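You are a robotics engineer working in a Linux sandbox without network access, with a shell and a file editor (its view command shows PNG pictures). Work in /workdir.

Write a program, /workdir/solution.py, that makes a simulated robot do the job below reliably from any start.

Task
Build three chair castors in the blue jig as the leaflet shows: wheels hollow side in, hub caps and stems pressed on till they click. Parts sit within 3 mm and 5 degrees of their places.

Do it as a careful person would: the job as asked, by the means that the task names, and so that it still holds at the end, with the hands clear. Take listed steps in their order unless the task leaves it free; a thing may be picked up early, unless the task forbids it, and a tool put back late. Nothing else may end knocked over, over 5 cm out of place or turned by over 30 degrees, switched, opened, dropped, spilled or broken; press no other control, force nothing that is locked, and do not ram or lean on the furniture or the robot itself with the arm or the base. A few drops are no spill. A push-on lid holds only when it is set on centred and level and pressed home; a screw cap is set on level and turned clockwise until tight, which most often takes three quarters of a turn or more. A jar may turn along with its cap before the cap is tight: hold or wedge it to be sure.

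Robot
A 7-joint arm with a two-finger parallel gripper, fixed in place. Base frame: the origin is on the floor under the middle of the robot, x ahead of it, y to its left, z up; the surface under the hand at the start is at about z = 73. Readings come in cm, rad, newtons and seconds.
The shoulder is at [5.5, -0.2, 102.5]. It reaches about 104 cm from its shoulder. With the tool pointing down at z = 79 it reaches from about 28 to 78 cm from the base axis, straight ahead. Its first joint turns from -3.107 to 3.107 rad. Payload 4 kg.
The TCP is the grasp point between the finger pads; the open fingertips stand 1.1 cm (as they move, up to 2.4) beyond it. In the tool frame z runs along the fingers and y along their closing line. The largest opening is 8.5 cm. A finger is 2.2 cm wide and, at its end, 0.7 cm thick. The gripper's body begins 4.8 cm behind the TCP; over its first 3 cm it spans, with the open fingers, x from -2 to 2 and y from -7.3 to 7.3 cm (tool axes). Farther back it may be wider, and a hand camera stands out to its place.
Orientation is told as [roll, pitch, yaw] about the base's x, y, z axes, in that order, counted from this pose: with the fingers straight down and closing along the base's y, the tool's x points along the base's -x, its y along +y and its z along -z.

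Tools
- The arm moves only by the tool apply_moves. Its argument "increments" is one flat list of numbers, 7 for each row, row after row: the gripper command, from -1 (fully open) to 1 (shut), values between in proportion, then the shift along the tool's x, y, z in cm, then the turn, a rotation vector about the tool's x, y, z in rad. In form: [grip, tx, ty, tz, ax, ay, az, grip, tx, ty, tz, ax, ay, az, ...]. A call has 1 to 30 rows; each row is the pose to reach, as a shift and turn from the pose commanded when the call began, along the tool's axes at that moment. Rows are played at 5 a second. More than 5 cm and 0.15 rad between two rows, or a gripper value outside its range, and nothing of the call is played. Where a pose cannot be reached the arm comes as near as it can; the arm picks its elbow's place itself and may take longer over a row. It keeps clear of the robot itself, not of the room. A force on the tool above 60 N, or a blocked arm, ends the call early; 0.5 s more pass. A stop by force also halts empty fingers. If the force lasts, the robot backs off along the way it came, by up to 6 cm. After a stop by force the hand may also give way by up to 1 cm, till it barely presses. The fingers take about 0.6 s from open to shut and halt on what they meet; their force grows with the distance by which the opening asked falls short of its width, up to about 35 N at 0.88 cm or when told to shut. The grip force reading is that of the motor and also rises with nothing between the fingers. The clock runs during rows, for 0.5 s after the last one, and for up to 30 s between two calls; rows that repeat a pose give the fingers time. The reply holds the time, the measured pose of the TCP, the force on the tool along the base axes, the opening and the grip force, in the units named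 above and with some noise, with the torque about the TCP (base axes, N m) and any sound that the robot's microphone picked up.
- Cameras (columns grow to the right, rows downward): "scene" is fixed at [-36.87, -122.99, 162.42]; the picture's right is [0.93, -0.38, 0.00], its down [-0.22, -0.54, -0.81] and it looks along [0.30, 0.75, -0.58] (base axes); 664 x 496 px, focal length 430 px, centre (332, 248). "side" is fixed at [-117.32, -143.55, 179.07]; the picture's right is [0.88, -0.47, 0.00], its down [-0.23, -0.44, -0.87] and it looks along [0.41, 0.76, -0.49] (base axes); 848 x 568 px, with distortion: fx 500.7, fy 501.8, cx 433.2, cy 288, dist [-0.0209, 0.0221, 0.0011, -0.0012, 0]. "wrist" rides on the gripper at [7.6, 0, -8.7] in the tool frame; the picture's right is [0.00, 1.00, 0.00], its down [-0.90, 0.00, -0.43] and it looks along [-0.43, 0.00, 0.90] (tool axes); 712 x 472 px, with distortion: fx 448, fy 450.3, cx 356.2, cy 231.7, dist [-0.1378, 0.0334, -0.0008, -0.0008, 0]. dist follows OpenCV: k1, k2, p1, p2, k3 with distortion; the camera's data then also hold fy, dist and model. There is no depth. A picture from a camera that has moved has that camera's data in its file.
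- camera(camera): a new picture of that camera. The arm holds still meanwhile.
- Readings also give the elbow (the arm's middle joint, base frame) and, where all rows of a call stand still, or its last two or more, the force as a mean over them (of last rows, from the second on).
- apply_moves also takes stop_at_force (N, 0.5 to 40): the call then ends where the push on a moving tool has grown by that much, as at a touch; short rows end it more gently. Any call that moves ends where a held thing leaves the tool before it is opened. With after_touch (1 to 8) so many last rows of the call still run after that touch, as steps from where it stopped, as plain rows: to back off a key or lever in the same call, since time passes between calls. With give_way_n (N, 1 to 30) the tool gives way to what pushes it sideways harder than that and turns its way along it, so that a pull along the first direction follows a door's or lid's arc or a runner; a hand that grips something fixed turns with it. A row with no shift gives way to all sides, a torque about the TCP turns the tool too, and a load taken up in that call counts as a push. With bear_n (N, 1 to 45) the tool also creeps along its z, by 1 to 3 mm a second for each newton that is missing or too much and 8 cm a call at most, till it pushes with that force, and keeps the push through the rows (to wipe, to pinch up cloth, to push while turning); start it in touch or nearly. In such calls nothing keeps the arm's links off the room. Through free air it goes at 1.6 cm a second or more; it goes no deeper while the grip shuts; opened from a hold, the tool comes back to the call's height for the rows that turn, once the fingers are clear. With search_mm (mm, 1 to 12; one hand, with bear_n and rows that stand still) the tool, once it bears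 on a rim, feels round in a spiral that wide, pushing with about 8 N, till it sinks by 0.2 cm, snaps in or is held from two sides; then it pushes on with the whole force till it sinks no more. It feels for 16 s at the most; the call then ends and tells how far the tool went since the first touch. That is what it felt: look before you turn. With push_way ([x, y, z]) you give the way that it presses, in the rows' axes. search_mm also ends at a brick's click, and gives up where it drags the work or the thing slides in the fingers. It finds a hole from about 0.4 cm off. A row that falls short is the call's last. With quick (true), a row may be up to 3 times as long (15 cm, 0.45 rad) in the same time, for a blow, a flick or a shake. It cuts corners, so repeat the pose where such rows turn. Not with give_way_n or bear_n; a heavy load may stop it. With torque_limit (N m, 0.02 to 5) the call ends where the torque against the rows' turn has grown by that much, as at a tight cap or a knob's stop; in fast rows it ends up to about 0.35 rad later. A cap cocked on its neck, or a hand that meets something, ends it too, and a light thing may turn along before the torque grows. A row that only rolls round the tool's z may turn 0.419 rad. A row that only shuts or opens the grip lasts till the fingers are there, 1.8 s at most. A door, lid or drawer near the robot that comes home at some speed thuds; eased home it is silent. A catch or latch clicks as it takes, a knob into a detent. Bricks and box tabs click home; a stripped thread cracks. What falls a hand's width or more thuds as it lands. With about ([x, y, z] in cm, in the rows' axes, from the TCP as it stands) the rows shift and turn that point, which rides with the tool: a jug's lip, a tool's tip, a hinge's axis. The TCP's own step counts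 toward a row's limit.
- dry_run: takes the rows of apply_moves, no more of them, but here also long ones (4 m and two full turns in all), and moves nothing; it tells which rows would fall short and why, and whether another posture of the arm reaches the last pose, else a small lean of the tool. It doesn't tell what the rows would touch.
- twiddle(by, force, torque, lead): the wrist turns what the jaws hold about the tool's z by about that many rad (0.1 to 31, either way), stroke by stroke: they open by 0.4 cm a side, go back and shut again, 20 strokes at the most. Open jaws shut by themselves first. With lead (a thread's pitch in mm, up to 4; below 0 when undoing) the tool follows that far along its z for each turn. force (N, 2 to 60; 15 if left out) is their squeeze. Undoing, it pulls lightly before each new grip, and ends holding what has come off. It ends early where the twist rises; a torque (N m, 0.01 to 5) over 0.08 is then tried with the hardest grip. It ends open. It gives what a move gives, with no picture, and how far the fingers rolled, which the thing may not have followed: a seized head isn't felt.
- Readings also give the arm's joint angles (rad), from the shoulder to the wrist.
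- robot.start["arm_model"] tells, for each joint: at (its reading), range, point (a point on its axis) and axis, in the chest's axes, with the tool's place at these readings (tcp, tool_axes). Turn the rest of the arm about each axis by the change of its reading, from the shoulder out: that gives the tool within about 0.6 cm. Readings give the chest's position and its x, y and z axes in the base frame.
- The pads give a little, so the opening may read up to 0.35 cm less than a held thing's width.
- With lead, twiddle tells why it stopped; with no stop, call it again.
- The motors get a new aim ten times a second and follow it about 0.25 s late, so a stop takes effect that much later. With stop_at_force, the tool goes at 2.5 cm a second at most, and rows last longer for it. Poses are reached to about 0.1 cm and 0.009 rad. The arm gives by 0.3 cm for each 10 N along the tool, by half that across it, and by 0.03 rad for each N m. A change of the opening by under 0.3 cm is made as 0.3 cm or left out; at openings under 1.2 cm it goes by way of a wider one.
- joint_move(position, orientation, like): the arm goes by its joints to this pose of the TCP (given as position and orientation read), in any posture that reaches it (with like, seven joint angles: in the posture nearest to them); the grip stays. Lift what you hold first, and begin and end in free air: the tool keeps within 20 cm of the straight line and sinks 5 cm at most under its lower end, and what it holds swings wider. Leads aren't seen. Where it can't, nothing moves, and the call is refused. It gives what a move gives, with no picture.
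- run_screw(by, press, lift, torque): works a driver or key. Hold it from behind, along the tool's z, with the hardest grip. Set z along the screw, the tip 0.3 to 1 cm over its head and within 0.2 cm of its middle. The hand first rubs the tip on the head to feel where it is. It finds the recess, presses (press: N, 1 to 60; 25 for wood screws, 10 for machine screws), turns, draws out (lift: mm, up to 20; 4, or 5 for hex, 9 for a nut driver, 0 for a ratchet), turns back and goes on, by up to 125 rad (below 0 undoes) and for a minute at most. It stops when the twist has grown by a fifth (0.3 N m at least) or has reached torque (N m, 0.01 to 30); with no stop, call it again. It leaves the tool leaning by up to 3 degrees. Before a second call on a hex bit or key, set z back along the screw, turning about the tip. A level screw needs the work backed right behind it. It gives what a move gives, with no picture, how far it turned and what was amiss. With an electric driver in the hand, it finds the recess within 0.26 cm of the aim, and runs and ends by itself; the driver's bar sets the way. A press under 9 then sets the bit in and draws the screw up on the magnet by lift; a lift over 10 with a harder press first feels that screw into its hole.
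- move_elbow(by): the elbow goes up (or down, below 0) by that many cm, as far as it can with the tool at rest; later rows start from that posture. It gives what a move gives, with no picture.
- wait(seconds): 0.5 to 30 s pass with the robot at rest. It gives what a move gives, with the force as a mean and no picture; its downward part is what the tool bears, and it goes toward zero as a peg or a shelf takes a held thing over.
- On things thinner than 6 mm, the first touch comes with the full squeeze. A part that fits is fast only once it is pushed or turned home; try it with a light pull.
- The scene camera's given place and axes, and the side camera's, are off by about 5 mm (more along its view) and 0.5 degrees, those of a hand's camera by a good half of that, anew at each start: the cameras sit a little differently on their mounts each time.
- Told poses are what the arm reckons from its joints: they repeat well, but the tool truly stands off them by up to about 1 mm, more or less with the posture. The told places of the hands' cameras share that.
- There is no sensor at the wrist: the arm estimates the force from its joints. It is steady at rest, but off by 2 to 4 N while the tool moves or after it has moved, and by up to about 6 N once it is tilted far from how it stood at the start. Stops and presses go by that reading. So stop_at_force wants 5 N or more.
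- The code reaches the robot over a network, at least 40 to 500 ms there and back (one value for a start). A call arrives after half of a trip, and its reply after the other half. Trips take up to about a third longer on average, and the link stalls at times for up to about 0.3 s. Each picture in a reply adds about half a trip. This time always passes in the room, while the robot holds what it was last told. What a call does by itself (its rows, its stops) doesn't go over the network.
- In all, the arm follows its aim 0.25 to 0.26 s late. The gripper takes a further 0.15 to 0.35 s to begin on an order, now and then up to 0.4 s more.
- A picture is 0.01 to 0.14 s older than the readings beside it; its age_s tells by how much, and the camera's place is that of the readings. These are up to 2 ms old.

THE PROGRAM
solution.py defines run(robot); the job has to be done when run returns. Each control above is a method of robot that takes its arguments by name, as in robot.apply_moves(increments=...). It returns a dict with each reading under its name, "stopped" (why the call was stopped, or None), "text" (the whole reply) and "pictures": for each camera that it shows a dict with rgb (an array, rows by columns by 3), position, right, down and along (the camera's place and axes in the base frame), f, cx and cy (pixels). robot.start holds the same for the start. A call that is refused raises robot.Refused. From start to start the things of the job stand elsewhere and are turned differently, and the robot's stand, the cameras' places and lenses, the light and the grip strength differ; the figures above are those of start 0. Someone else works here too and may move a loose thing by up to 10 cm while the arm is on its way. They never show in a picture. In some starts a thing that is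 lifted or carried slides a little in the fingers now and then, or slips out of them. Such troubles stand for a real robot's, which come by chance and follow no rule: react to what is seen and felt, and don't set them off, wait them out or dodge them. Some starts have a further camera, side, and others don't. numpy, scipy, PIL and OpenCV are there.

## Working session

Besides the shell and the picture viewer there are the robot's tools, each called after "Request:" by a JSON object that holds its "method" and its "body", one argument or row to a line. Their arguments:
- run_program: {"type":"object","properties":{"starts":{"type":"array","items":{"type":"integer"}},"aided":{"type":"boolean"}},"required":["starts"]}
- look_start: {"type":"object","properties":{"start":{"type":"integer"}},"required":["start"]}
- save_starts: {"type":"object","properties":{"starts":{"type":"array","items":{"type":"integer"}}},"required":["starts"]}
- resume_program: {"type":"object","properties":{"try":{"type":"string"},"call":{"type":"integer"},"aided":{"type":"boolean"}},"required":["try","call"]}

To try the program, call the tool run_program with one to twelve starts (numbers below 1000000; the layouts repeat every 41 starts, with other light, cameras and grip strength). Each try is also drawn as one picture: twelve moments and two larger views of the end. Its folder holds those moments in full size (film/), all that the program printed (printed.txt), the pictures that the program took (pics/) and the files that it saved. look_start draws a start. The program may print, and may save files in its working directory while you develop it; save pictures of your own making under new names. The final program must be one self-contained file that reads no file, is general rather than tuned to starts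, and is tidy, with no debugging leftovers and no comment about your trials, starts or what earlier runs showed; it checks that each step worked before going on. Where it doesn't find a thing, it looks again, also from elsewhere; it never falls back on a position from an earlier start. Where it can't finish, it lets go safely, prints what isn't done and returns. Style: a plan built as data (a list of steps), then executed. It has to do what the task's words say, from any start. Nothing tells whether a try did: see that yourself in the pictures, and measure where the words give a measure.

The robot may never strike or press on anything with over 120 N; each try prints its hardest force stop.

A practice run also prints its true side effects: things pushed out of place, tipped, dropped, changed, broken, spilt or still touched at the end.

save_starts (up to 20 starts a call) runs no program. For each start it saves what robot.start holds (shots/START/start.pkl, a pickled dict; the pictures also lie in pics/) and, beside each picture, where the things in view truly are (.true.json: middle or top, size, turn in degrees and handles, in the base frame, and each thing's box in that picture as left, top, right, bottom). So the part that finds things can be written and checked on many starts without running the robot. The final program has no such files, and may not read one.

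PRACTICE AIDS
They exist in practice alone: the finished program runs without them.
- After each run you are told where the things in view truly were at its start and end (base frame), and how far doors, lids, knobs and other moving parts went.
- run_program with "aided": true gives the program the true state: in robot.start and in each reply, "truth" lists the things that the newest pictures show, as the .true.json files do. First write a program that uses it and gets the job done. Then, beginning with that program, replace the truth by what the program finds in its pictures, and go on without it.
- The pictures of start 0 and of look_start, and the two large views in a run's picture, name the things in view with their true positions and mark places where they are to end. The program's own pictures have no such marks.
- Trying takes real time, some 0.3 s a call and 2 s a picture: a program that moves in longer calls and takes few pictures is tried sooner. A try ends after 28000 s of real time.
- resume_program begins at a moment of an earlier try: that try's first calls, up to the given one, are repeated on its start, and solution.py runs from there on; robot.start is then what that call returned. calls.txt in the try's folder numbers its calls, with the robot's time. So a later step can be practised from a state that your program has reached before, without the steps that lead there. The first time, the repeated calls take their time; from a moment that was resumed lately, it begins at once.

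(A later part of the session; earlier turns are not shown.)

```bash
cd /workdir && cat src/45_scan* src/50_hand* src/55_bench*
```

```text
GOOD_SUPPORT = 0.55


class Scan:
    """What one picture of the hand camera shows on the table."""

    def __init__(self, view, table, table_colour, known=()):
        self.view, self.table, self.known = view, table, list(known)
        ahead = view.camera.axes[:, 2]
        distance = (table - view.camera.at[2]) / min(ahead[2], -0.5)
        self.area = Map((*(view.camera.at + distance * ahead)[:2], table + 1.0), 0.9 * distance, 0.15)
        points = self.area.points
        tint = np.log(cv2.GaussianBlur(view.colours(points), (0, 0), 1.0) / table_colour).astype(np.float32)
        red, green, blue = cv2.split(tint)
        self.light, self.blue, self.green = tint.mean(2), blue - red, green - (red + blue) / 2
        coarse = points[::4, ::4]
        shown = view.shows(coarse.reshape(-1, 3)).reshape(coarse.shape[:2])
        self.shown = cv2.resize(shown.astype(np.float32), points.shape[:2]) > 0.99
        self.is_green = self.shown & (self.green > 0.17) & (self.green > -0.45 * self.blue - 0.08)
        self.is_wood = self.shown & (self.blue < -0.14) & (self.green < 0.13)
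        self.is_grey = self.shown & (self.blue < 0.55) & ~self.is_green & (
            ((self.blue > 0.11) & (self.light < 0.0)) | (self.light < -1.0))
        self.is_bare = self.shown & (np.abs(self.blue) < 0.09) & (np.abs(self.green) < 0.05) & (
            np.abs(self.light + 0.2) < 0.6)
        self.is_other = self.shown & (self.blue < 0.55) & ~(self.is_bare | self.is_green | self.is_wood)

    def on_table(self, point, yaw=0.0):
        return Pose.level((point[0], point[1], self.table), yaw)

    def fit(self, model, guesses, within, spread):
        guess = search([self.view], model, guesses, shift_grid(within), self.known)[0]
        fit = locate([self.view], model, guess, spread, in_front=self.known)
        return fit if fit.shown > 0.75 else fit._replace(support=0.0)

    def cast(self, points):
        """Where the camera's rays through the points meet the level of the masks."""
        eye = self.view.camera.at
        return eye + (points - eye) * (eye[2] - self.area.middle[2]) / np.maximum(eye[2] - points[..., 2:], 0.1)

    def behind(self, mask, points):
        return self.area.read(np.pad(mask[1:-1, 1:-1], 1), self.cast(points))

    def share(self, mask, points):
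        return float(self.area.read(mask, points).mean())

    def round_spots(self, mask, least, most):
        """The middles of the discs that fit into a mask, with radii between least and most."""
        room = cv2.distanceTransform(mask.astype(np.uint8), cv2.DIST_L2, 5) * self.area.cell
        room = cv2.GaussianBlur(room, (0, 0), 1.5)
        tops = (room >= cv2.dilate(room, self.area.disc(least))) & (room > least) & (room < most)
        return [self.area.place(*cells.mean(0)) for cells in patches(tops, 1)]

    def closed(self, mask, radius):
        return cv2.morphologyEx(mask.astype(np.uint8), cv2.MORPH_CLOSE, self.area.disc(radius))

    def grey_part(self, spot):
        options = [(kind, self.fit(kind.model, [self.on_table(spot)], 0.8, ON_TABLE))
                   for kind in (LOWER_WHEEL, UPPER_WHEEL)]
        hollow = self.fit(WHEEL_HOLLOW_UP[1:2], [options[0][1].pose], 0, (0.01, 0.01, 0, 0, 0, 0))
        del options[hollow.support > 0.6]
        block = np.array([(x, y, 0) for x in np.arange(-5, -3, 0.4) for y in np.arange(-2.7, -1, 0.4)])
        yaws = [yaw for yaw in np.arange(-PI, PI, 0.05)
                if self.share(self.is_grey, self.on_table(spot, yaw)(block)) > 0.5]
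        if yaws:
            hub = search([self.view], BODY_DISC, [self.on_table(spot)], shift_grid(1.0), self.known)[0]
            guesses = [self.on_table(hub.at, yaw) for yaw in yaws]
            options.append((CASTOR_BODY, self.fit(BODY, guesses, 0.1, TURNING_ON_TABLE)))
        kind, fit = max(options, key=lambda option: option[1].support)
        return Part(kind, fit.pose, fit.support)

    def green_part(self, spot):
        eye = self.view.camera.at
        options = []
        for kind, height in ((AXLE_PIN, 0.3), (HUB_CAP, 0.5)):
            foot = eye + (spot - eye) * (eye[2] - self.table - height) / (eye[2] - spot[2])
            options.append((kind, self.fit(kind.model, [self.on_table(foot)], 0.4, ON_TABLE)))
        pin = self.cast(options[0][1].pose([(0, 0, z) for z in np.arange(0.7, 2.0, 0.1)]))
        pin = pin[np.linalg.norm(pin - spot, axis=1) < 0.7]
        kind, fit = options[len(pin) > 0 and self.share(self.is_green, pin) > 0.7]
        return Part(kind, fit.pose, fit.support)

    def parts(self, expected=()):
        """The parts at the coloured spots, and where some are expected."""
        found = []
        for mask, closing, radii, identify, kinds in (
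                (self.is_grey, 0.4, (1.7, 3.6), self.grey_part, (LOWER_WHEEL, UPPER_WHEEL, CASTOR_BODY)),
                (self.is_green, 0.6, (0.65, 1.6), self.green_part, (AXLE_PIN, HUB_CAP))):
            spots = self.round_spots(self.closed(mask, closing), *radii)
            hints = [self.cast(part.pose((0, 0, 0.4 * radii[0]))) for part in expected if part.kind in kinds]
            spots += [hint for hint in hints if all(gap(hint, spot) > 0.7 for spot in spots)]
            found += map(identify, spots)
        return [part for part in found if part.support > GOOD_SUPPORT]

    def strange_spots(self, kind, parts):
        """The middles of the patches of a kind's colour that none of the parts accounts for."""
        mask = {"green": self.is_green, "grey": self.is_grey, "steel": self.is_other}[kind.colour]
        eye = self.view.camera.at
        behind = eye + (self.area.points[mask] - eye) * (eye[2] - self.table) / (eye[2] - self.area.middle[2])
        covered = np.zeros(mask.shape, np.uint8)
        covered[mask] = hidden(behind, eye, [part.thing for part in parts if kind.colour in (part.kind.colour, "steel")])
        rest = self.closed(mask & (cv2.dilate(covered, self.area.disc(0.4)) == 0), 0.3)
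        rest = cv2.morphologyEx(rest, cv2.MORPH_OPEN, self.area.disc(0.15 * np.sqrt(kind.area)))
        return [self.area.place(*cells.mean(0)) for cells in patches(rest, 0.2 * kind.area / self.area.cell ** 2)
                if len(cells) < 3 * kind.area / self.area.cell ** 2]

    def tray(self):
        for cells in patches(self.closed(self.is_wood, 0.6), 40 / self.area.cell ** 2):
            middle, (width, length), angle = cv2.minAreaRect(cells)
            if width > length:
                width, length, angle = length, width, angle + 90
            if abs(width * self.area.cell - 6.2) + abs(length * self.area.cell - 13) < 2:
                guesses = [self.on_table(self.area.place(*middle), np.radians(angle) + flip) for flip in (0, PI)]
                fit = self.fit(TRAY, guesses, 0.6, TURNING_ON_TABLE)
                if fit.support > GOOD_SUPPORT:
                    return fit.pose
        return None

    def stems(self, tray):
        found = []
        for slot in TRAY_SLOTS:
            fit = locate([self.view], STEM, tray @ Pose.level(slot), (0.1, 0.05, 0, 0, 0, 0.02),
                         in_front=[Thing(TRAY, tray)])
            if fit.shown > 0.5 and fit.support > GOOD_SUPPORT:
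                found.append(Part(CASTOR_STEM, fit.pose, fit.support))
        return found


# -------------------------------------------------------------------- hand

class Mishap(Exception):
    """Something went wrong that another try may mend."""


class Slip(Mishap):
    """The held part has left the fingers."""


class Unfinished(Exception):
    """The job cannot go on."""


UPPER_ARM, FOREARM, WRIST_LENGTH = 42.1, 31.5, 31.0
ARM_SPAN = (24.0, 72.0)
MOST_TWIST = 2.75
WRIST_BEND = (0.2, 1.95)
USUAL_LEAN = 0.45
ROW_TURN = 0.12
FINGER_PLAY = 0.5
TOUCH = 7.0


class Hand:
    """The arm's tool. Every move is reckoned from the pose that was read last."""

    def __init__(self, robot):
        self.robot, self.mount, self.heard = robot, NO_MOUNT_ERROR, ""
        self.opening_asked, self.held = FULL_OPENING, None
        start = robot.start
        chest = Pose(np.array(start["chest position"]), np.array(start["chest axes"]).T)
        joints = chest(start["arm_model"]["point"])
        self.shoulder = np.array([*joints[0, :2], joints[1, 2]])
        self.note(start)

    def note(self, reply):
        self.reply, self.opening = reply, reply["gripper_width"]
        self.heard += str(reply.get("heard", ""))
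        axes = Rotation.from_euler("xyz", reply["orientation"]).as_matrix() @ FINGERS_DOWN
        self.pose = Pose(np.array(reply["position"], float), axes)
        return reply["stopped"]

    def look(self):
        reply = self.robot.camera(camera="wrist")
        self.heard += str(reply.get("heard", ""))
        view = View(reply["pictures"]["wrist"], self.mount, self.opening)
        self.pose = view.tool
        return view

    def forearm(self, pose):
        """The forearm's direction at a pose, with the elbow up."""
        span = pose((0, 0, -WRIST_LENGTH)) - self.shoulder
        length = np.linalg.norm(span)
        dip = np.arccos(np.clip((length ** 2 + FOREARM ** 2 - UPPER_ARM ** 2) / (2 * length * FOREARM), -1, 1))
        return turn(dip * unit(np.cross(UP, span))) @ span / length

    def twist(self, pose):
        """About how far the last joint is turned at a pose."""
        x, y, _ = self.forearm(pose) @ pose.axes
        return float(np.arctan2(y, x))

    def bend(self, pose):
        return angle_between(self.forearm(pose), pose.axes[:, 2])

    def stretch(self, pose):
        """How far the wrist would be beyond the arm's reach (or, below zero, too near)."""
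        span = np.linalg.norm(pose((0, 0, -WRIST_LENGTH)) - self.shoulder)
        return span - np.clip(span, *ARM_SPAN)

    def reaches(self, pose):
        return (self.stretch(pose) == 0 and abs(self.twist(pose)) < MOST_TWIST
                and WRIST_BEND[0] < self.bend(pose) < WRIST_BEND[1])

    def within_reach(self, pose):
        outward = (pose.at - self.shoulder) * [1, 1, 0] / gap(pose.at, self.shoulder)
        for _ in range(8):
            pose = pose.shifted(-1.1 * self.stretch(pose) * outward)
        return pose

    def viewpoint(self, target, height, yaw, slant=0.35):
        """A pose in reach from which the camera, that high above the target, looks at it toward about that yaw."""
        for _ in range(3):
            ahead = turn(yaw * UP)[:, 0]
            camera = target + height * (UP - slant * ahead)
            pose = self.within_reach(hand_down(camera - hand_down((0, 0, 0), yaw)(CAMERA_ON_TOOL.at), yaw))
            twist = self.twist(pose)
            yaw += np.clip(twist, -MOST_TWIST, MOST_TWIST) - twist
        return pose

    def play(self, poses, **options):
        """Goes through the poses, one in each row. Tells why it stopped early, or None."""
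        for first in range(0, len(poses), 22):
            if np.linalg.norm(poses[first].at - self.pose.at) > 4.9 or np.linalg.norm(
                    turn_between(self.pose.axes, poses[first].axes)) > 0.149:
                return "the arm fell behind"
            inward = self.pose.inverse()
            grip = 1 - 2 * self.opening_asked / FULL_OPENING
            rows = [(grip, *inward(pose.at), *turn_between(self.pose.axes, pose.axes))
                    for pose in poses[first:first + 22]]
            if self.note(self.robot.apply_moves(increments=np.ravel(rows).tolist(), **options)):
                return self.reply["stopped"]
        return None

    def line(self, start, goal, pace):
        shift, spin = goal.at - start.at, turn_between(start.axes, goal.axes)
        count = int(max(np.linalg.norm(shift) / pace, np.linalg.norm(spin) / ROW_TURN)) + 1
        return [Pose(start.at + share * shift, start.axes @ turn(share * spin))
                for share in np.arange(1, count + 1) / count]

    def move(self, goal, pace=2.5, **options):
        return self.play(self.line(self.pose, goal, pace), **options)

    def travel(self, goal, height):
        """Goes to a pose by way of at least that height, turning the way that the last joint allows."""
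        def course(pose, twist):
            lean = turn_between(hand_down(pose.at, heading(pose)).axes, pose.axes)
            lean *= np.linalg.norm(lean) < USUAL_LEAN
            facing = twist + wrap(heading(pose) - bearing(pose.at - self.shoulder) - twist - PI) + PI
            return np.array([*pose.at[:2], max(pose.at[2], height), facing, *lean])

        def pose_on(course):
            return self.within_reach(hand_down(course[:3], course[3] + bearing(course[:3] - self.shoulder), course[4:]))

        first, last = course(self.pose, self.reply["joint angles"][6]), course(goal, self.twist(goal))
        poses = self.line(self.pose, pose_on(first), 2.5)
        count = int(max(np.linalg.norm((last - first)[:3]) / 3.0, np.linalg.norm((last - first)[3:]) / 0.11)) + 1
        for share in np.arange(1, count + 1) / count:
            poses += self.line(poses[-1], pose_on(first + share * (last - first)), 4.0)
        stopped = self.play(poses + self.line(poses[-1], goal, 2.0))
        self.check_hold()
        if stopped or np.linalg.norm(self.pose.at - goal.at) > 1.0:
            raise Mishap(f"the hand did not get there ({stopped})")

    def feel(self, *legs):
        """Goes slowly along legs, each a goal and a pace. Tells whether it touched something."""
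        poses = [self.pose]
        for goal, pace in legs:
            poses += self.line(poses[-1], goal, pace)
        stopped = self.play(poses[1:], stop_at_force=TOUCH)
        self.check_hold()
        return stopped is not None

    def aim_fingers(self, width):
        self.opening_asked = float(min(width, FULL_OPENING))

    def open_to(self, width):
        self.aim_fingers(width)
        self.play([self.pose] * 2)

    def let_go(self):
        self.held = None
        self.open_to(self.opening + 2 * FINGER_PLAY)

    def check_hold(self):
        if self.held and self.opening < 0.3:
            name, self.held = self.held.kind.name, None
            raise Slip(f"the {name} slipped out")

    @property
    def clicked(self):
        return "snap" in self.heard or "click" in self.heard

    @property
    def force(self):
        return np.array(self.reply["wrist_force"])
# ------------------------------------------------------------------- bench

TABLE_GUESS = 73.0
CLUTTER_LEVELS = (1.0, 6.0)
PART_CORE = [(x, y, 0.3) for x in (-0.5, 0, 0.5) for y in (-0.5, 0, 0.5)]

# Where the camera looks (in the jig's axes), from how high, and toward which side.
JIG_VIEWS = [((0, 0), 23, side * PI / 2) for side in (1, 2, 3, 0)]
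TABLE_VIEWS = [((x, y), 30, PI / 2) for x, y in ((8, -27), (10, -6), (8, 20), (-4, 22), (-6, -22))]
MORE_VIEWS = [(spot, height, side) for height, side in ((26, PI), (26, -PI / 2), (34, 0))
              for spot in ((-9, -30), (-9, -14), (-9, 10), (-9, 25), (10, 25), (16, 8), (16, -10), (10, -28))]


class Bench:
    """What is known of the table: the jig, the tray, the loose parts and the room between them."""

    def __init__(self, hand):
        self.hand = hand
        self.jig, overview = self.find_jig()
        self.tray, self.loose, self.built, self.failed_grasps = None, [], [], []
        views = [overview] + [self.look_at(*where) for where in JIG_VIEWS + TABLE_VIEWS]
        hand.mount, self.jig, support = calibrate(views, self.jig)
        if support < 0.4:
            raise Unfinished("the jig could not be measured")
        for view in views:
            view.mount = hand.mount
        around = [(x, y, -PLATE) for x in range(-9, 9) for y in range(-18, 18) if not (-7 < x < 5 and abs(y) < 15)]
        self.table_colour = np.median(overview.colours(self.jig(around)), 0)
        self.area = Map(self.jig((5, 0, -PLATE)), 55, 0.5)
        self.unseen = np.ones((len(CLUTTER_LEVELS), *self.area.points.shape[:2]), bool)
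        for view in views:
            self.take_in(view)
        self.look_further()
        self.last_place = self.jig.at
        self.layout = np.array([self.jig.at, *(part.pose.at for part in self.loose)], np.float32)[:, :2]

    @property
    def table(self):
        return self.jig.at[2] - PLATE

    def find_jig(self):
        """Looks from above at the blue patches of the first pictures, then all round the hand."""
        hand, height = self.hand, TABLE_GUESS + PLATE
        guesses = [guess for picture in hand.robot.start["pictures"].values()
                   for guess in jig_guesses(View(picture), height)]
        places = [plate.at for _, plate in sorted(guesses, key=lambda guess: guess[0])[:3]]
        places += [np.array([*hand.pose.at[:2], height]) + 15 * turn(n * PI / 2 * UP)[0] for n in range(4)]
        for _ in range(10):
            if not places:
                break
            place = places.pop(0)
            pose = hand.viewpoint(place, 38, bearing(place - hand.shoulder) + PI)
            hand.travel(pose, pose.at[2])
            view = hand.look()
            for misfit, plate in sorted(jig_guesses(view, height), key=lambda guess: guess[0])[:1]:
                fit = fit_jig(view, plate)
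                if fit.support > 0.4 and fit.shown > 0.8:
                    return fit.pose, view
                if gap(plate.at, place) > 5:
                    places.insert(0, plate.at)
        raise Unfinished("the jig was not found")

    def look_at(self, spot, height, side):
        pose = self.hand.viewpoint(self.jig((*spot, -PLATE)), height, self.jig.yaw + side)
        self.hand.travel(pose, pose.at[2])
        return self.hand.look()

    def more_views(self):
        """Yields pictures of the table from many more places, the nearest first."""
        left = list(MORE_VIEWS)
        while left:
            where = min((where for where in left if where[1:] == left[0][1:]),
                        key=lambda where: gap(self.jig((*where[0], 0)), self.hand.pose.at))
            left.remove(where)
            yield self.look_at(*where)

    def look_further(self):
        def complete():
            return all(len(self.all_of(kind)) >= len(STATIONS) for kind in KINDS)

        for view in () if complete() else self.more_views():
            self.take_in(view)
            if complete():
                return

    def all_of(self, kind):
        return [part for part in self.loose if part.kind is kind]

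    def forget(self, part):
        self.loose = [other for other in self.loose if other is not part]
        self.last_place = part.pose.at

    def fitted(self):
        return [Part(step.kind, step.seat(self.jig)) for step in self.built]

    def assembly(self):
        return [Thing(JIG, self.jig), *(part.thing for part in self.fitted())]

    def things(self, but=None):
        trays = [] if self.tray is None else [Thing(TRAY, self.tray)]
        return self.assembly() + trays + [part.thing for part in self.loose if part is not but]

    def scan(self, view):
        """Notes the free space that a picture shows, and forgets the parts in whose place it shows the bare table."""
        scan = Scan(view, self.table, self.table_colour, self.assembly())
        for part in self.loose:
            if scan.behind(scan.is_bare, part.pose(PART_CORE)).all():
                self.forget(part)
        for unseen, level in zip(self.unseen, CLUTTER_LEVELS):
            unseen &= ~scan.behind(scan.is_bare, self.area.points + level * UP)
        return scan

    def take_in(self, view, doubted=None):
        """Adds the parts that a picture shows. The doubted one is kept only if it is among them."""
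        scan = self.scan(view)
        if doubted:
            self.forget(doubted)
        tray = scan.tray()
        self.tray = self.tray if tray is None else tray
        for part in scan.parts([doubted] if doubted else []) + ([] if self.tray is None else scan.stems(self.tray)):
            twins = [other for other in self.loose if gap(other.pose.at, part.pose.at) < 1.5]
            if all(part.support > twin.support and not twin.stray for twin in twins):
                self.loose = [other for other in self.loose if other not in twins] + [part]

    def clutter_distances(self):
        """For each level, how far each place is from space that is neither seen to be free nor a known thing's."""
        known = np.zeros(self.unseen.shape[1:], bool)
        for thing in self.things():
            near = np.linalg.norm(self.area.points - thing.pose.at, axis=2) < 17
            known[near] |= distances(self.area.points[near] + 0.5 * UP, [thing]) < 1.0
        layers = []
        for unseen in self.unseen:
            clutter = cv2.morphologyEx((unseen & ~known).astype(np.uint8), cv2.MORPH_OPEN, self.area.disc(0.5))
            outside, inside = (cv2.distanceTransform(mask, cv2.DIST_L2, 5) for mask in (1 - clutter, clutter))
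            layers.append((outside - inside) * self.area.cell)
        return layers
```

```bash
cd /workdir && cat src/60_pick* src/65_strays*
```

```text
# ----------------------------------------------------------------- picking

CARRY_HEIGHT = 8.0
CLEAR_HEIGHT = 19.0
LEANS = np.radians([0, 8, -8, 16, -16, 24, -24])
ALL_ROUND = np.arange(-PI, PI, PI / 12)

Grasp = namedtuple("Grasp", "part grip tool")
Held = namedtuple("Held", "kind grip pose")

# A choice: its own cost, the tool poses that it needs room for, the opening
# there, and a part that the fingers may touch.
Option = namedtuple("Option", "choice cost tools opening but", defaults=[None])


def tool_on(grip, yaw, lean):
    """The tool's pose in the part's axes."""
    tips = hand_down(np.array(grip.tips) + 0.65 * abs(np.sin(lean)) * UP, yaw, (0, lean, 0))
    return Pose(tips((0, 0, -fingertip(grip.width))), tips.axes)


def open_for(grip):
    return grip.width + 2 * FINGER_PLAY


class Room:
    """Judges tool poses by the room that the hand has there."""

    def __init__(self, bench):
        self.bench, self.hand, self.clutter = bench, bench.hand, bench.clutter_distances()

    def strain(self, tool, rise=CARRY_HEIGHT):
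        """What a pose costs the arm, if it reaches it and the one above it."""
        hand, lean = self.hand, PI - tool.lean
        if not (hand.reaches(tool) and hand.reaches(tool.shifted(rise * UP))):
            return np.inf
        return 1.5 * lean + 0.1 * abs(hand.twist(tool)) + 8 * max(0, 0.8 - hand.bend(tool)) * (lean > USUAL_LEAN)

    def crowding(self, tool, opening, but=None):
        points = tool(np.vstack([HAND_POINTS, finger_points(opening)]))
        height = points[:, 2] - self.bench.table
        if height[:len(HAND_POINTS)].min() < 0.5:
            return np.inf
        low, high = (self.bench.area.read(layer, points) for layer in self.clutter)
        unknown = np.where(height > CLUTTER_LEVELS[1] - 1, high, low)[height < 22].min(initial=np.inf)
        near = [thing for thing in self.bench.things(but) if gap(thing.pose.at, tool.at) < 28]
        known = distances(points[height < CARRY_HEIGHT], near).min(initial=np.inf)
        failed = sum(np.linalg.norm(tool.at - other.at) < 1 and abs(tool.axes[:, 1] @ other.axes[:, 1]) > 0.9
                     for other in self.bench.failed_grasps)
        return 4 * max(0, 0.8 - known) ** 2 + 30 * max(0, 0.1 - known) + 0.3 * max(0, 1.0 - unknown) + 2 * failed

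    def cheapest(self, options, what):
        best, least = None, np.inf
        for option in sorted(options, key=lambda option: option.cost):
            if option.cost >= least:
                break
            cost = option.cost + sum(self.crowding(tool, option.opening, option.but) for tool in option.tools)
            if cost < least:
                best, least = option.choice, cost
        log("cheapest", what, round(least, 2))
        if best is None:
            raise Mishap(f"{what} is out of reach")
        return best

    def deliveries(self, step, grip, in_hand):
        """The tool poses that put a held part on its seat."""
        seat = step.seat(self.bench.jig)
        spins = ALL_ROUND + seat.yaw - heading(seat @ in_hand.inverse()) if step.kind.round else [0.0]
        tools = [seat @ Pose.level((0, 0, 0), spin) @ in_hand.inverse() for spin in spins]
        rise = self.bench.table + CARRY_HEIGHT - seat.at[2]
        return [Option(tool, self.strain(tool, rise), [tool], open_for(grip)) for tool in tools]

    def best_grasp(self, step, parts):
        options = []
        for grip, lean in product(step.kind.grips, LEANS):
            onward = None
            for yaw in ALL_ROUND if grip.yaw is None else [grip.yaw]:
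                on_part = tool_on(grip, yaw, lean)
                if onward is None or not step.kind.round:
                    onward = min(option.cost for option in self.deliveries(step, grip, on_part.inverse()))
                for part in parts:
                    tool = part.pose @ on_part
                    cost = grip.cost + onward + self.strain(tool)
                    options.append(Option(Grasp(part, grip, tool), cost, [tool], open_for(grip), part))
        return self.cheapest(options, f"the {step.kind.name}")

    def viewpoints(self, spot, height, count):
        """Free poses that look at a spot from sides well apart."""
        hand, options, chosen = self.hand, [], []
        for yaw in ALL_ROUND[::2]:
            pose = hand.viewpoint(spot, height, yaw, slant=0.6)
            camera = pose @ CAMERA_ON_TOOL
            aside = angle_between(spot - camera.at, camera.axes[:, 2])
            options.append((self.crowding(pose, FULL_OPENING) + 10 * max(0, aside - 0.35)
                            + 0.1 * abs(hand.twist(pose) - hand.twist(hand.pose)), pose))
        for _ in range(count):
            chosen.append(min(options, key=lambda option: option[0] + sum(
                max(0, 2.0 - abs(wrap(heading(option[1]) - heading(pose)))) ** 2 for pose in chosen))[1])
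        return sorted(chosen, key=hand.twist, reverse=hand.twist(hand.pose) > 0)


def lifted(bench, tool, height=CARRY_HEIGHT):
    """The pose above a tool pose with the fingertips at a height over the table."""
    tips = tool((0, 0, fingertip(bench.hand.opening_asked)))
    return tool.shifted((bench.table + height - tips[2]) * UP)


def go_to(bench, goal):
    """Travels with an empty hand: low over short ways and from the jig, else high."""
    short = gap(bench.hand.pose.at, bench.jig.at) < 15 or gap(bench.hand.pose.at, goal.at) < 12
    bench.hand.travel(goal, goal.at[2] if short else max(goal.at[2], lifted(bench, goal, CLEAR_HEIGHT).at[2]))


def approach(bench, step):
    """Brings the open hand over a part that a close look bears out, and tells how to take it."""
    hand, parts = bench.hand, bench.all_of(step.kind)
    parts = [part for part in parts if part.stray] or parts
    for looks in range(4):
        grasp = Room(bench).best_grasp(step, parts)
        hand.aim_fingers(open_for(grasp.grip))
        above = lifted(bench, grasp.tool)
        if looks and gap(above.at, hand.pose.at) < 1 and np.linalg.norm(turn_between(above.axes, hand.pose.axes)) < 0.3:
            break
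        go_to(bench, above)
        if grasp.part.stray or looks == 3:
            break
        bench.take_in(hand.look(), doubted=grasp.part)
        parts = [part for part in bench.all_of(step.kind) if gap(part.pose.at, grasp.part.pose.at) < 1.5]
        log("above", step, grasp.grip.width, round(np.degrees(PI - above.lean)), parts and (parts[0].pose.at - grasp.part.pose.at, round(parts[0].support, 2)))
        if not parts:
            raise Mishap(f"the {step.kind.name} is not where it was seen")
    return grasp


def take(bench, grasp):
    """Comes down round a part from above it, makes sure that it is there, and grips it."""
    hand, (part, grip, tool) = bench.hand, grasp
    bench.forget(part)
    touched = hand.feel((tool.shifted((hand.pose.at[2] - tool.at[2] - 0.7) * UP), 1.0), (tool.shifted(UP), 0.5), (tool, 0.25))
    if touched and hand.pose.at[2] > tool.at[2] + 0.25:
        bench.failed_grasps.append(tool)
        raise Mishap("the fingers met something on the way down")
    fit = locate([hand.look()], part.kind.model, part.pose, ON_TABLE if part.kind.round else TURNING_ON_TABLE,
                 in_front=bench.things())
    log("down", fit.pose.at - part.pose.at, round(fit.support, 2), round(fit.shown, 2), hand.pose.at - tool.at)
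    if fit.support < 0.3 or gap(fit.pose(grip.tips), part.pose(grip.tips)) > 0.3:
        raise Mishap(f"the {part.kind.name} is no longer between the fingers")
    in_hand = tool.inverse() @ part.pose
    offset = hand.pose.inverse()(fit.pose(grip.tips)) - in_hand(grip.tips)
    hand.open_to(0)
    log("shut", hand.opening, offset)
    if not -0.4 < hand.opening - grip.width < 0.7:
        bench.failed_grasps.append(tool)
        hand.open_to(max(hand.opening, grip.width) + 2 * FINGER_PLAY)
        raise Mishap(f"the fingers did not close on the {part.kind.name}")
    hand.held = Held(part.kind, grip, in_hand.shifted(offset * [1, 0, 1]))
# ------------------------------------------------------------------ strays
# A part that has slipped out or was moved is looked for by its colour and
# measured from several sides. One that lies wrongly is taken with the hand
# leaning one way and put down with it leaning the other, as often as needed.

MOST_LEAN = np.radians(55)
TURNING_LEANS = np.radians([-45, -30, -15, 0, 15, 30, 45, 55])
FALLS_BACK = np.radians(103)
ANY_WAY = (0.5, 0.5, 0.5, 0.2, 0.2, 0.2)


def tilts():
    """Turns that take the z axis to directions all round, about ten degrees apart."""
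    return [turn(yaw * UP) @ turn((0, tilt, 0)) for tilt in np.linspace(0, PI, 19)
            for yaw in np.linspace(0, 2 * PI, max(1, round(36 * np.sin(tilt))), endpoint=False)]


def meeting_point(rays, near):
    """The point nearest to rays, each given by two points on it."""
    across = [np.eye(3) - np.outer(unit(b - a), unit(b - a)) for a, b in rays]
    return np.linalg.solve(sum(across) + 0.01 * np.eye(3), sum(m @ a for m, (a, _) in zip(across, rays)) + 0.01 * near)


def stray_guesses(views, kind, middle, in_front):
    def best(model, turns, point, within):
        guesses = [Pose(point - axes @ kind.middle, axes) for axes in turns]
        return search(views, model, guesses, shift_grid(within, 0.15 + 0.03 * within, min(within, 0.8)), in_front)

    if kind is CASTOR_BODY:
        discs = best(BODY_DISC, [axes for axes in tilts() if axes[2, 2] > -0.1], middle, 2.0)[:4]
        discs = [locate(views, BODY_DISC, disc, ANY_WAY, (8, 5, 3, 2), in_front) for disc in discs]
        disc = max(discs, key=lambda fit: fit.support).pose
        spins = [disc.axes @ turn((flip, 0, 0)) @ turn(yaw * UP) for flip in (0, PI) for yaw in np.arange(0, 2 * PI, 0.07)]
        return best(BODY, spins, disc(kind.middle), 0.2)[:4]
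    if kind is CASTOR_STEM:
        return best(STEM, [axes @ ALONG_X.T for axes in tilts()], middle, 0.8)[:12]
    guesses = best(kind.model, tilts(), middle, 0.8 + 0.02 * kind.area)[:8]
    return guesses + [Pose(guess(2 * np.array(kind.middle)), guess.axes @ turn((PI, 0, 0))) for guess in guesses[:3]]


def examine(bench, kind, spot):
    """Looks at a place from three sides for a part of the kind that lies any way. Tells the part, or None."""
    hand, views, rays = bench.hand, [], []
    hand.aim_fingers(FULL_OPENING)
    for pose in Room(bench).viewpoints(spot, 19, 3):
        go_to(bench, pose)
        views.append(hand.look())
        scan = bench.scan(views[-1])
        spots = scan.strange_spots(kind, bench.loose + bench.fitted())
        rays += [(scan.view.camera.at, other) for other in sorted(spots, key=lambda other: gap(other, spot))[:1]
                 if gap(other, spot) < 4]
    log("examine", kind.name, bench.jig.inverse()(spot), len(rays))
    if not rays:
        return None
    middle = meeting_point(rays, spot)
    near = [thing for thing in bench.things() if gap(thing.pose.at, middle) < (20 if thing.model is JIG else 10)]
    fits = [locate(views, kind.model, guess, ANY_WAY, (10, 7, 5, 3, 2, 2), near)
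            for guess in stray_guesses(views, kind, middle, near)]
    parts = [Part(kind, fit.pose, fit.support, stray=True) for fit in fits if fit.shown > 0.4]
    part = max((part for part in parts if part.bottom > bench.table - 0.25), key=lambda part: part.support, default=None)
    log("found", bench.jig.inverse()(middle), part and (bench.jig.inverse()(part.pose(kind.middle)), round(np.degrees(part.pose.lean)), round(part.bottom - bench.table, 2)), np.sort([fit.support for fit in fits])[::-1][:6])
    if part is None or part.support < 0.42:
        return None
    if kind is CASTOR_STEM:
        along = part.pose.axes[:, 0]
        across = unit(np.cross(UP, along))
        part.pose = Pose(part.pose.at, np.stack([along, across, np.cross(along, across)], 1))
    elif part.pose.lean < 0.06 and part.pose.at[2] < bench.table + 0.2:
        part.pose, part.stray = Pose.level((*part.pose.at[:2], bench.table), part.pose.yaw), False
    return part


def hunt(bench, kind, spare):
    """Looks for one more part of a kind: where it was last, among the spare parts of its colour, then everywhere."""
    hand, tried = bench.hand, []

    def near_views():
        hand.aim_fingers(FULL_OPENING)
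        for pose in Room(bench).viewpoints(np.array([*place[:2], bench.table]), 27, 2):
            go_to(bench, pose)
            yield hand.look()

    def spots(views):
        for view in views:
            found = bench.scan(view).strange_spots(kind, bench.loose + bench.fitted())
            free = bench.clutter_distances()[0]
            for spot in sorted(found, key=lambda spot: gap(spot, place)):
                if bench.area.read(free, spot) > -0.6 and all(gap(spot, other) > 2 for other in tried):
                    yield spot

    def spare_spots():
        for part in sorted(spare, key=lambda part: part.support):
            if part.kind.colour == kind.colour and part in bench.loose:
                bench.forget(part)
                yield part.pose(part.kind.middle)
                bench.loose.append(part)

    place = bench.last_place
    for spot in islice(chain(spots(near_views()), spare_spots(), spots(bench.more_views())), 10):
        tried.append(spot)
        part = examine(bench, kind, spot)
        if part:
            bench.loose.append(part)
            return True
    return False


def turning_grasp(bench, part):
    """The grasp of a fallen part that lets it be put down the nearest to upright."""
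    room, kind, options = Room(bench), part.kind, []
    axis, waist, width = part.pose.axes[:, 2], part.pose((0, 0, kind.waist)), kind.grips[0].width
    if not kind.round:
        across = [part.pose.axes @ turn(PAST_HOOD * UP)[:, 1]]
    elif abs(axis[2]) > 0.97:
        across = [part.pose.axes @ turn(yaw * UP)[:, 1] for yaw in ALL_ROUND[:12]]
    else:
        across = [unit(np.cross(UP, axis))]
    ways = [(line, width, 0.8) for line in across] + [(axis, kind.thickness, 0.3)] * (kind.thickness > 0)
    floor = part.bottom + 0.1
    for (line, width, depth), side, lean in product(ways, (1, -1), TURNING_LEANS):
        if abs(line[2]) > 0.6:
            continue
        closing, down = side * line, unit(line[2] * line - UP)
        axes = np.stack([np.cross(closing, down), closing, down], 1) @ turn((0, lean, 0))
        tool = Pose(waist + (depth - fingertip(width)) * axes[:, 2], axes)
        tool = tool.shifted(max(0, floor - tool(finger_points(width))[:, 2].min()) * UP)
        grip = Grip(part.pose.inverse()(tool((0, 0, fingertip(width)))), None, width, 0)
        left = max(0, angle_between(-axis, axes[:, 2]) - PI / 4)
        upright = left < (0.95 if kind.thickness else 0.2)
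        cost = room.strain(tool) + 2 * left + 3 * (not upright) + 3 * (left > FALLS_BACK)
        options.append(Option(Grasp(part, grip, tool), cost, [tool], open_for(grip), part if kind.round else None))
    return room.cheapest(options, f"the fallen {kind.name}")


def putting_down(bench, held):
    """The tool's pose, at the origin's height 0, that sets a held part down as upright as the hand can."""
    down = -held.pose.axes[:, 2]
    angle, about = angle_between(down, UP), unit(np.cross(down, UP))
    for lean in np.linspace(min(angle, MOST_LEAN), 0, 23):
        if angle - lean > FALLS_BACK or (held.kind is AXLE_PIN and angle - lean > 0.3):
            lean = angle - PI / 2 if held.kind is AXLE_PIN else angle - PI
        tool = hand_down((0, 0, 0), 0, lean * about)
        tool = tool.shifted(-min(Part(held.kind, tool @ held.pose).bottom - 0.03,
                                 tool(finger_points(open_for(held.grip)))[:, 2].min() - 0.05) * UP)
        if tool(HAND_POINTS)[:, 2].min() > 0.6:
            break
    return tool


def put_aside(bench):
    """Sets the held part down on the freest place among those where the parts were laid out."""
    hand, held, room = bench.hand, bench.hand.held, Room(bench)
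    outline = cv2.convexHull(bench.layout)
    spots = np.array([spot for spot in bench.area.points[::4, ::4].reshape(-1, 3)
                      if cv2.pointPolygonTest(outline, spot[:2].tolist(), True) > 0.5])
    free = np.minimum(distances(spots + 0.5 * UP, bench.things()), bench.area.read(room.clutter[0], spots))
    setting, options = putting_down(bench, held), []
    setting = setting.shifted(-(setting @ held.pose)(held.kind.middle) * [1, 1, 0])
    for n, yaw in product(np.argsort(-free)[:25], ALL_ROUND[::2]):
        tools = [Pose.level(spots[n], yaw) @ setting]
        axis = (tools[0] @ held.pose).axes[:, 2]
        if axis[2] < 0.5:
            tools.append(hand_down(spots[n] + 2.5 * UP, bearing(axis), (0, MOST_LEAN, 0)))
        cost = sum(map(room.strain, tools)) + 0.7 * max(0, 9 - free[n]) + 0.02 * gap(spots[n], hand.pose.at)
        options.append(Option(tools[0], cost, tools, open_for(held.grip)))
    tool = room.cheapest(options, "a free place")
    log("aside", bench.jig.inverse()(tool.at), round(np.degrees(PI - tool.lean)), round(np.degrees((tool @ held.pose).lean)))
    hand.travel(tool.shifted(CARRY_HEIGHT * UP), tool.at[2] + CARRY_HEIGHT + 2)
    hand.feel((tool.shifted(UP), 0.8), (tool, 0.2))
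    bench.last_place = tool.at
    hand.let_go()
    hand.move(hand.pose.shifted(-4 * hand.pose.axes[:, 2]), pace=0.8)
    hand.move(lifted(bench, hand.pose, CARRY_HEIGHT + 1))


def turn_over(bench, part):
    grasp = turning_grasp(bench, part)
    log("turn", grasp.grip.width, round(np.degrees(PI - grasp.tool.lean)))
    bench.hand.aim_fingers(open_for(grasp.grip))
    go_to(bench, lifted(bench, grasp.tool, CARRY_HEIGHT + 2))
    take(bench, grasp)
    put_aside(bench)


def gather(bench, steps):
    """Sees to it that the parts for these steps are known and stand right. Tells a kind that is short, or None."""
    wanted = Counter(step.kind for step in steps)
    for _ in range(12):
        fallen = [part for part in bench.loose if part.pose.lean > USUAL_LEAN and part.kind is not CASTOR_STEM]
        short = [kind for kind in KINDS if len(bench.all_of(kind)) < wanted[kind]]
        spare = [part for part in bench.loose if len(bench.all_of(part.kind)) > wanted[part.kind]]
        if fallen:
            turn_over(bench, fallen[0])
        elif not short:
            return None
        elif not hunt(bench, short[0], spare):
            return short[0]
    raise Mishap("a fallen part does not stay upright")
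```

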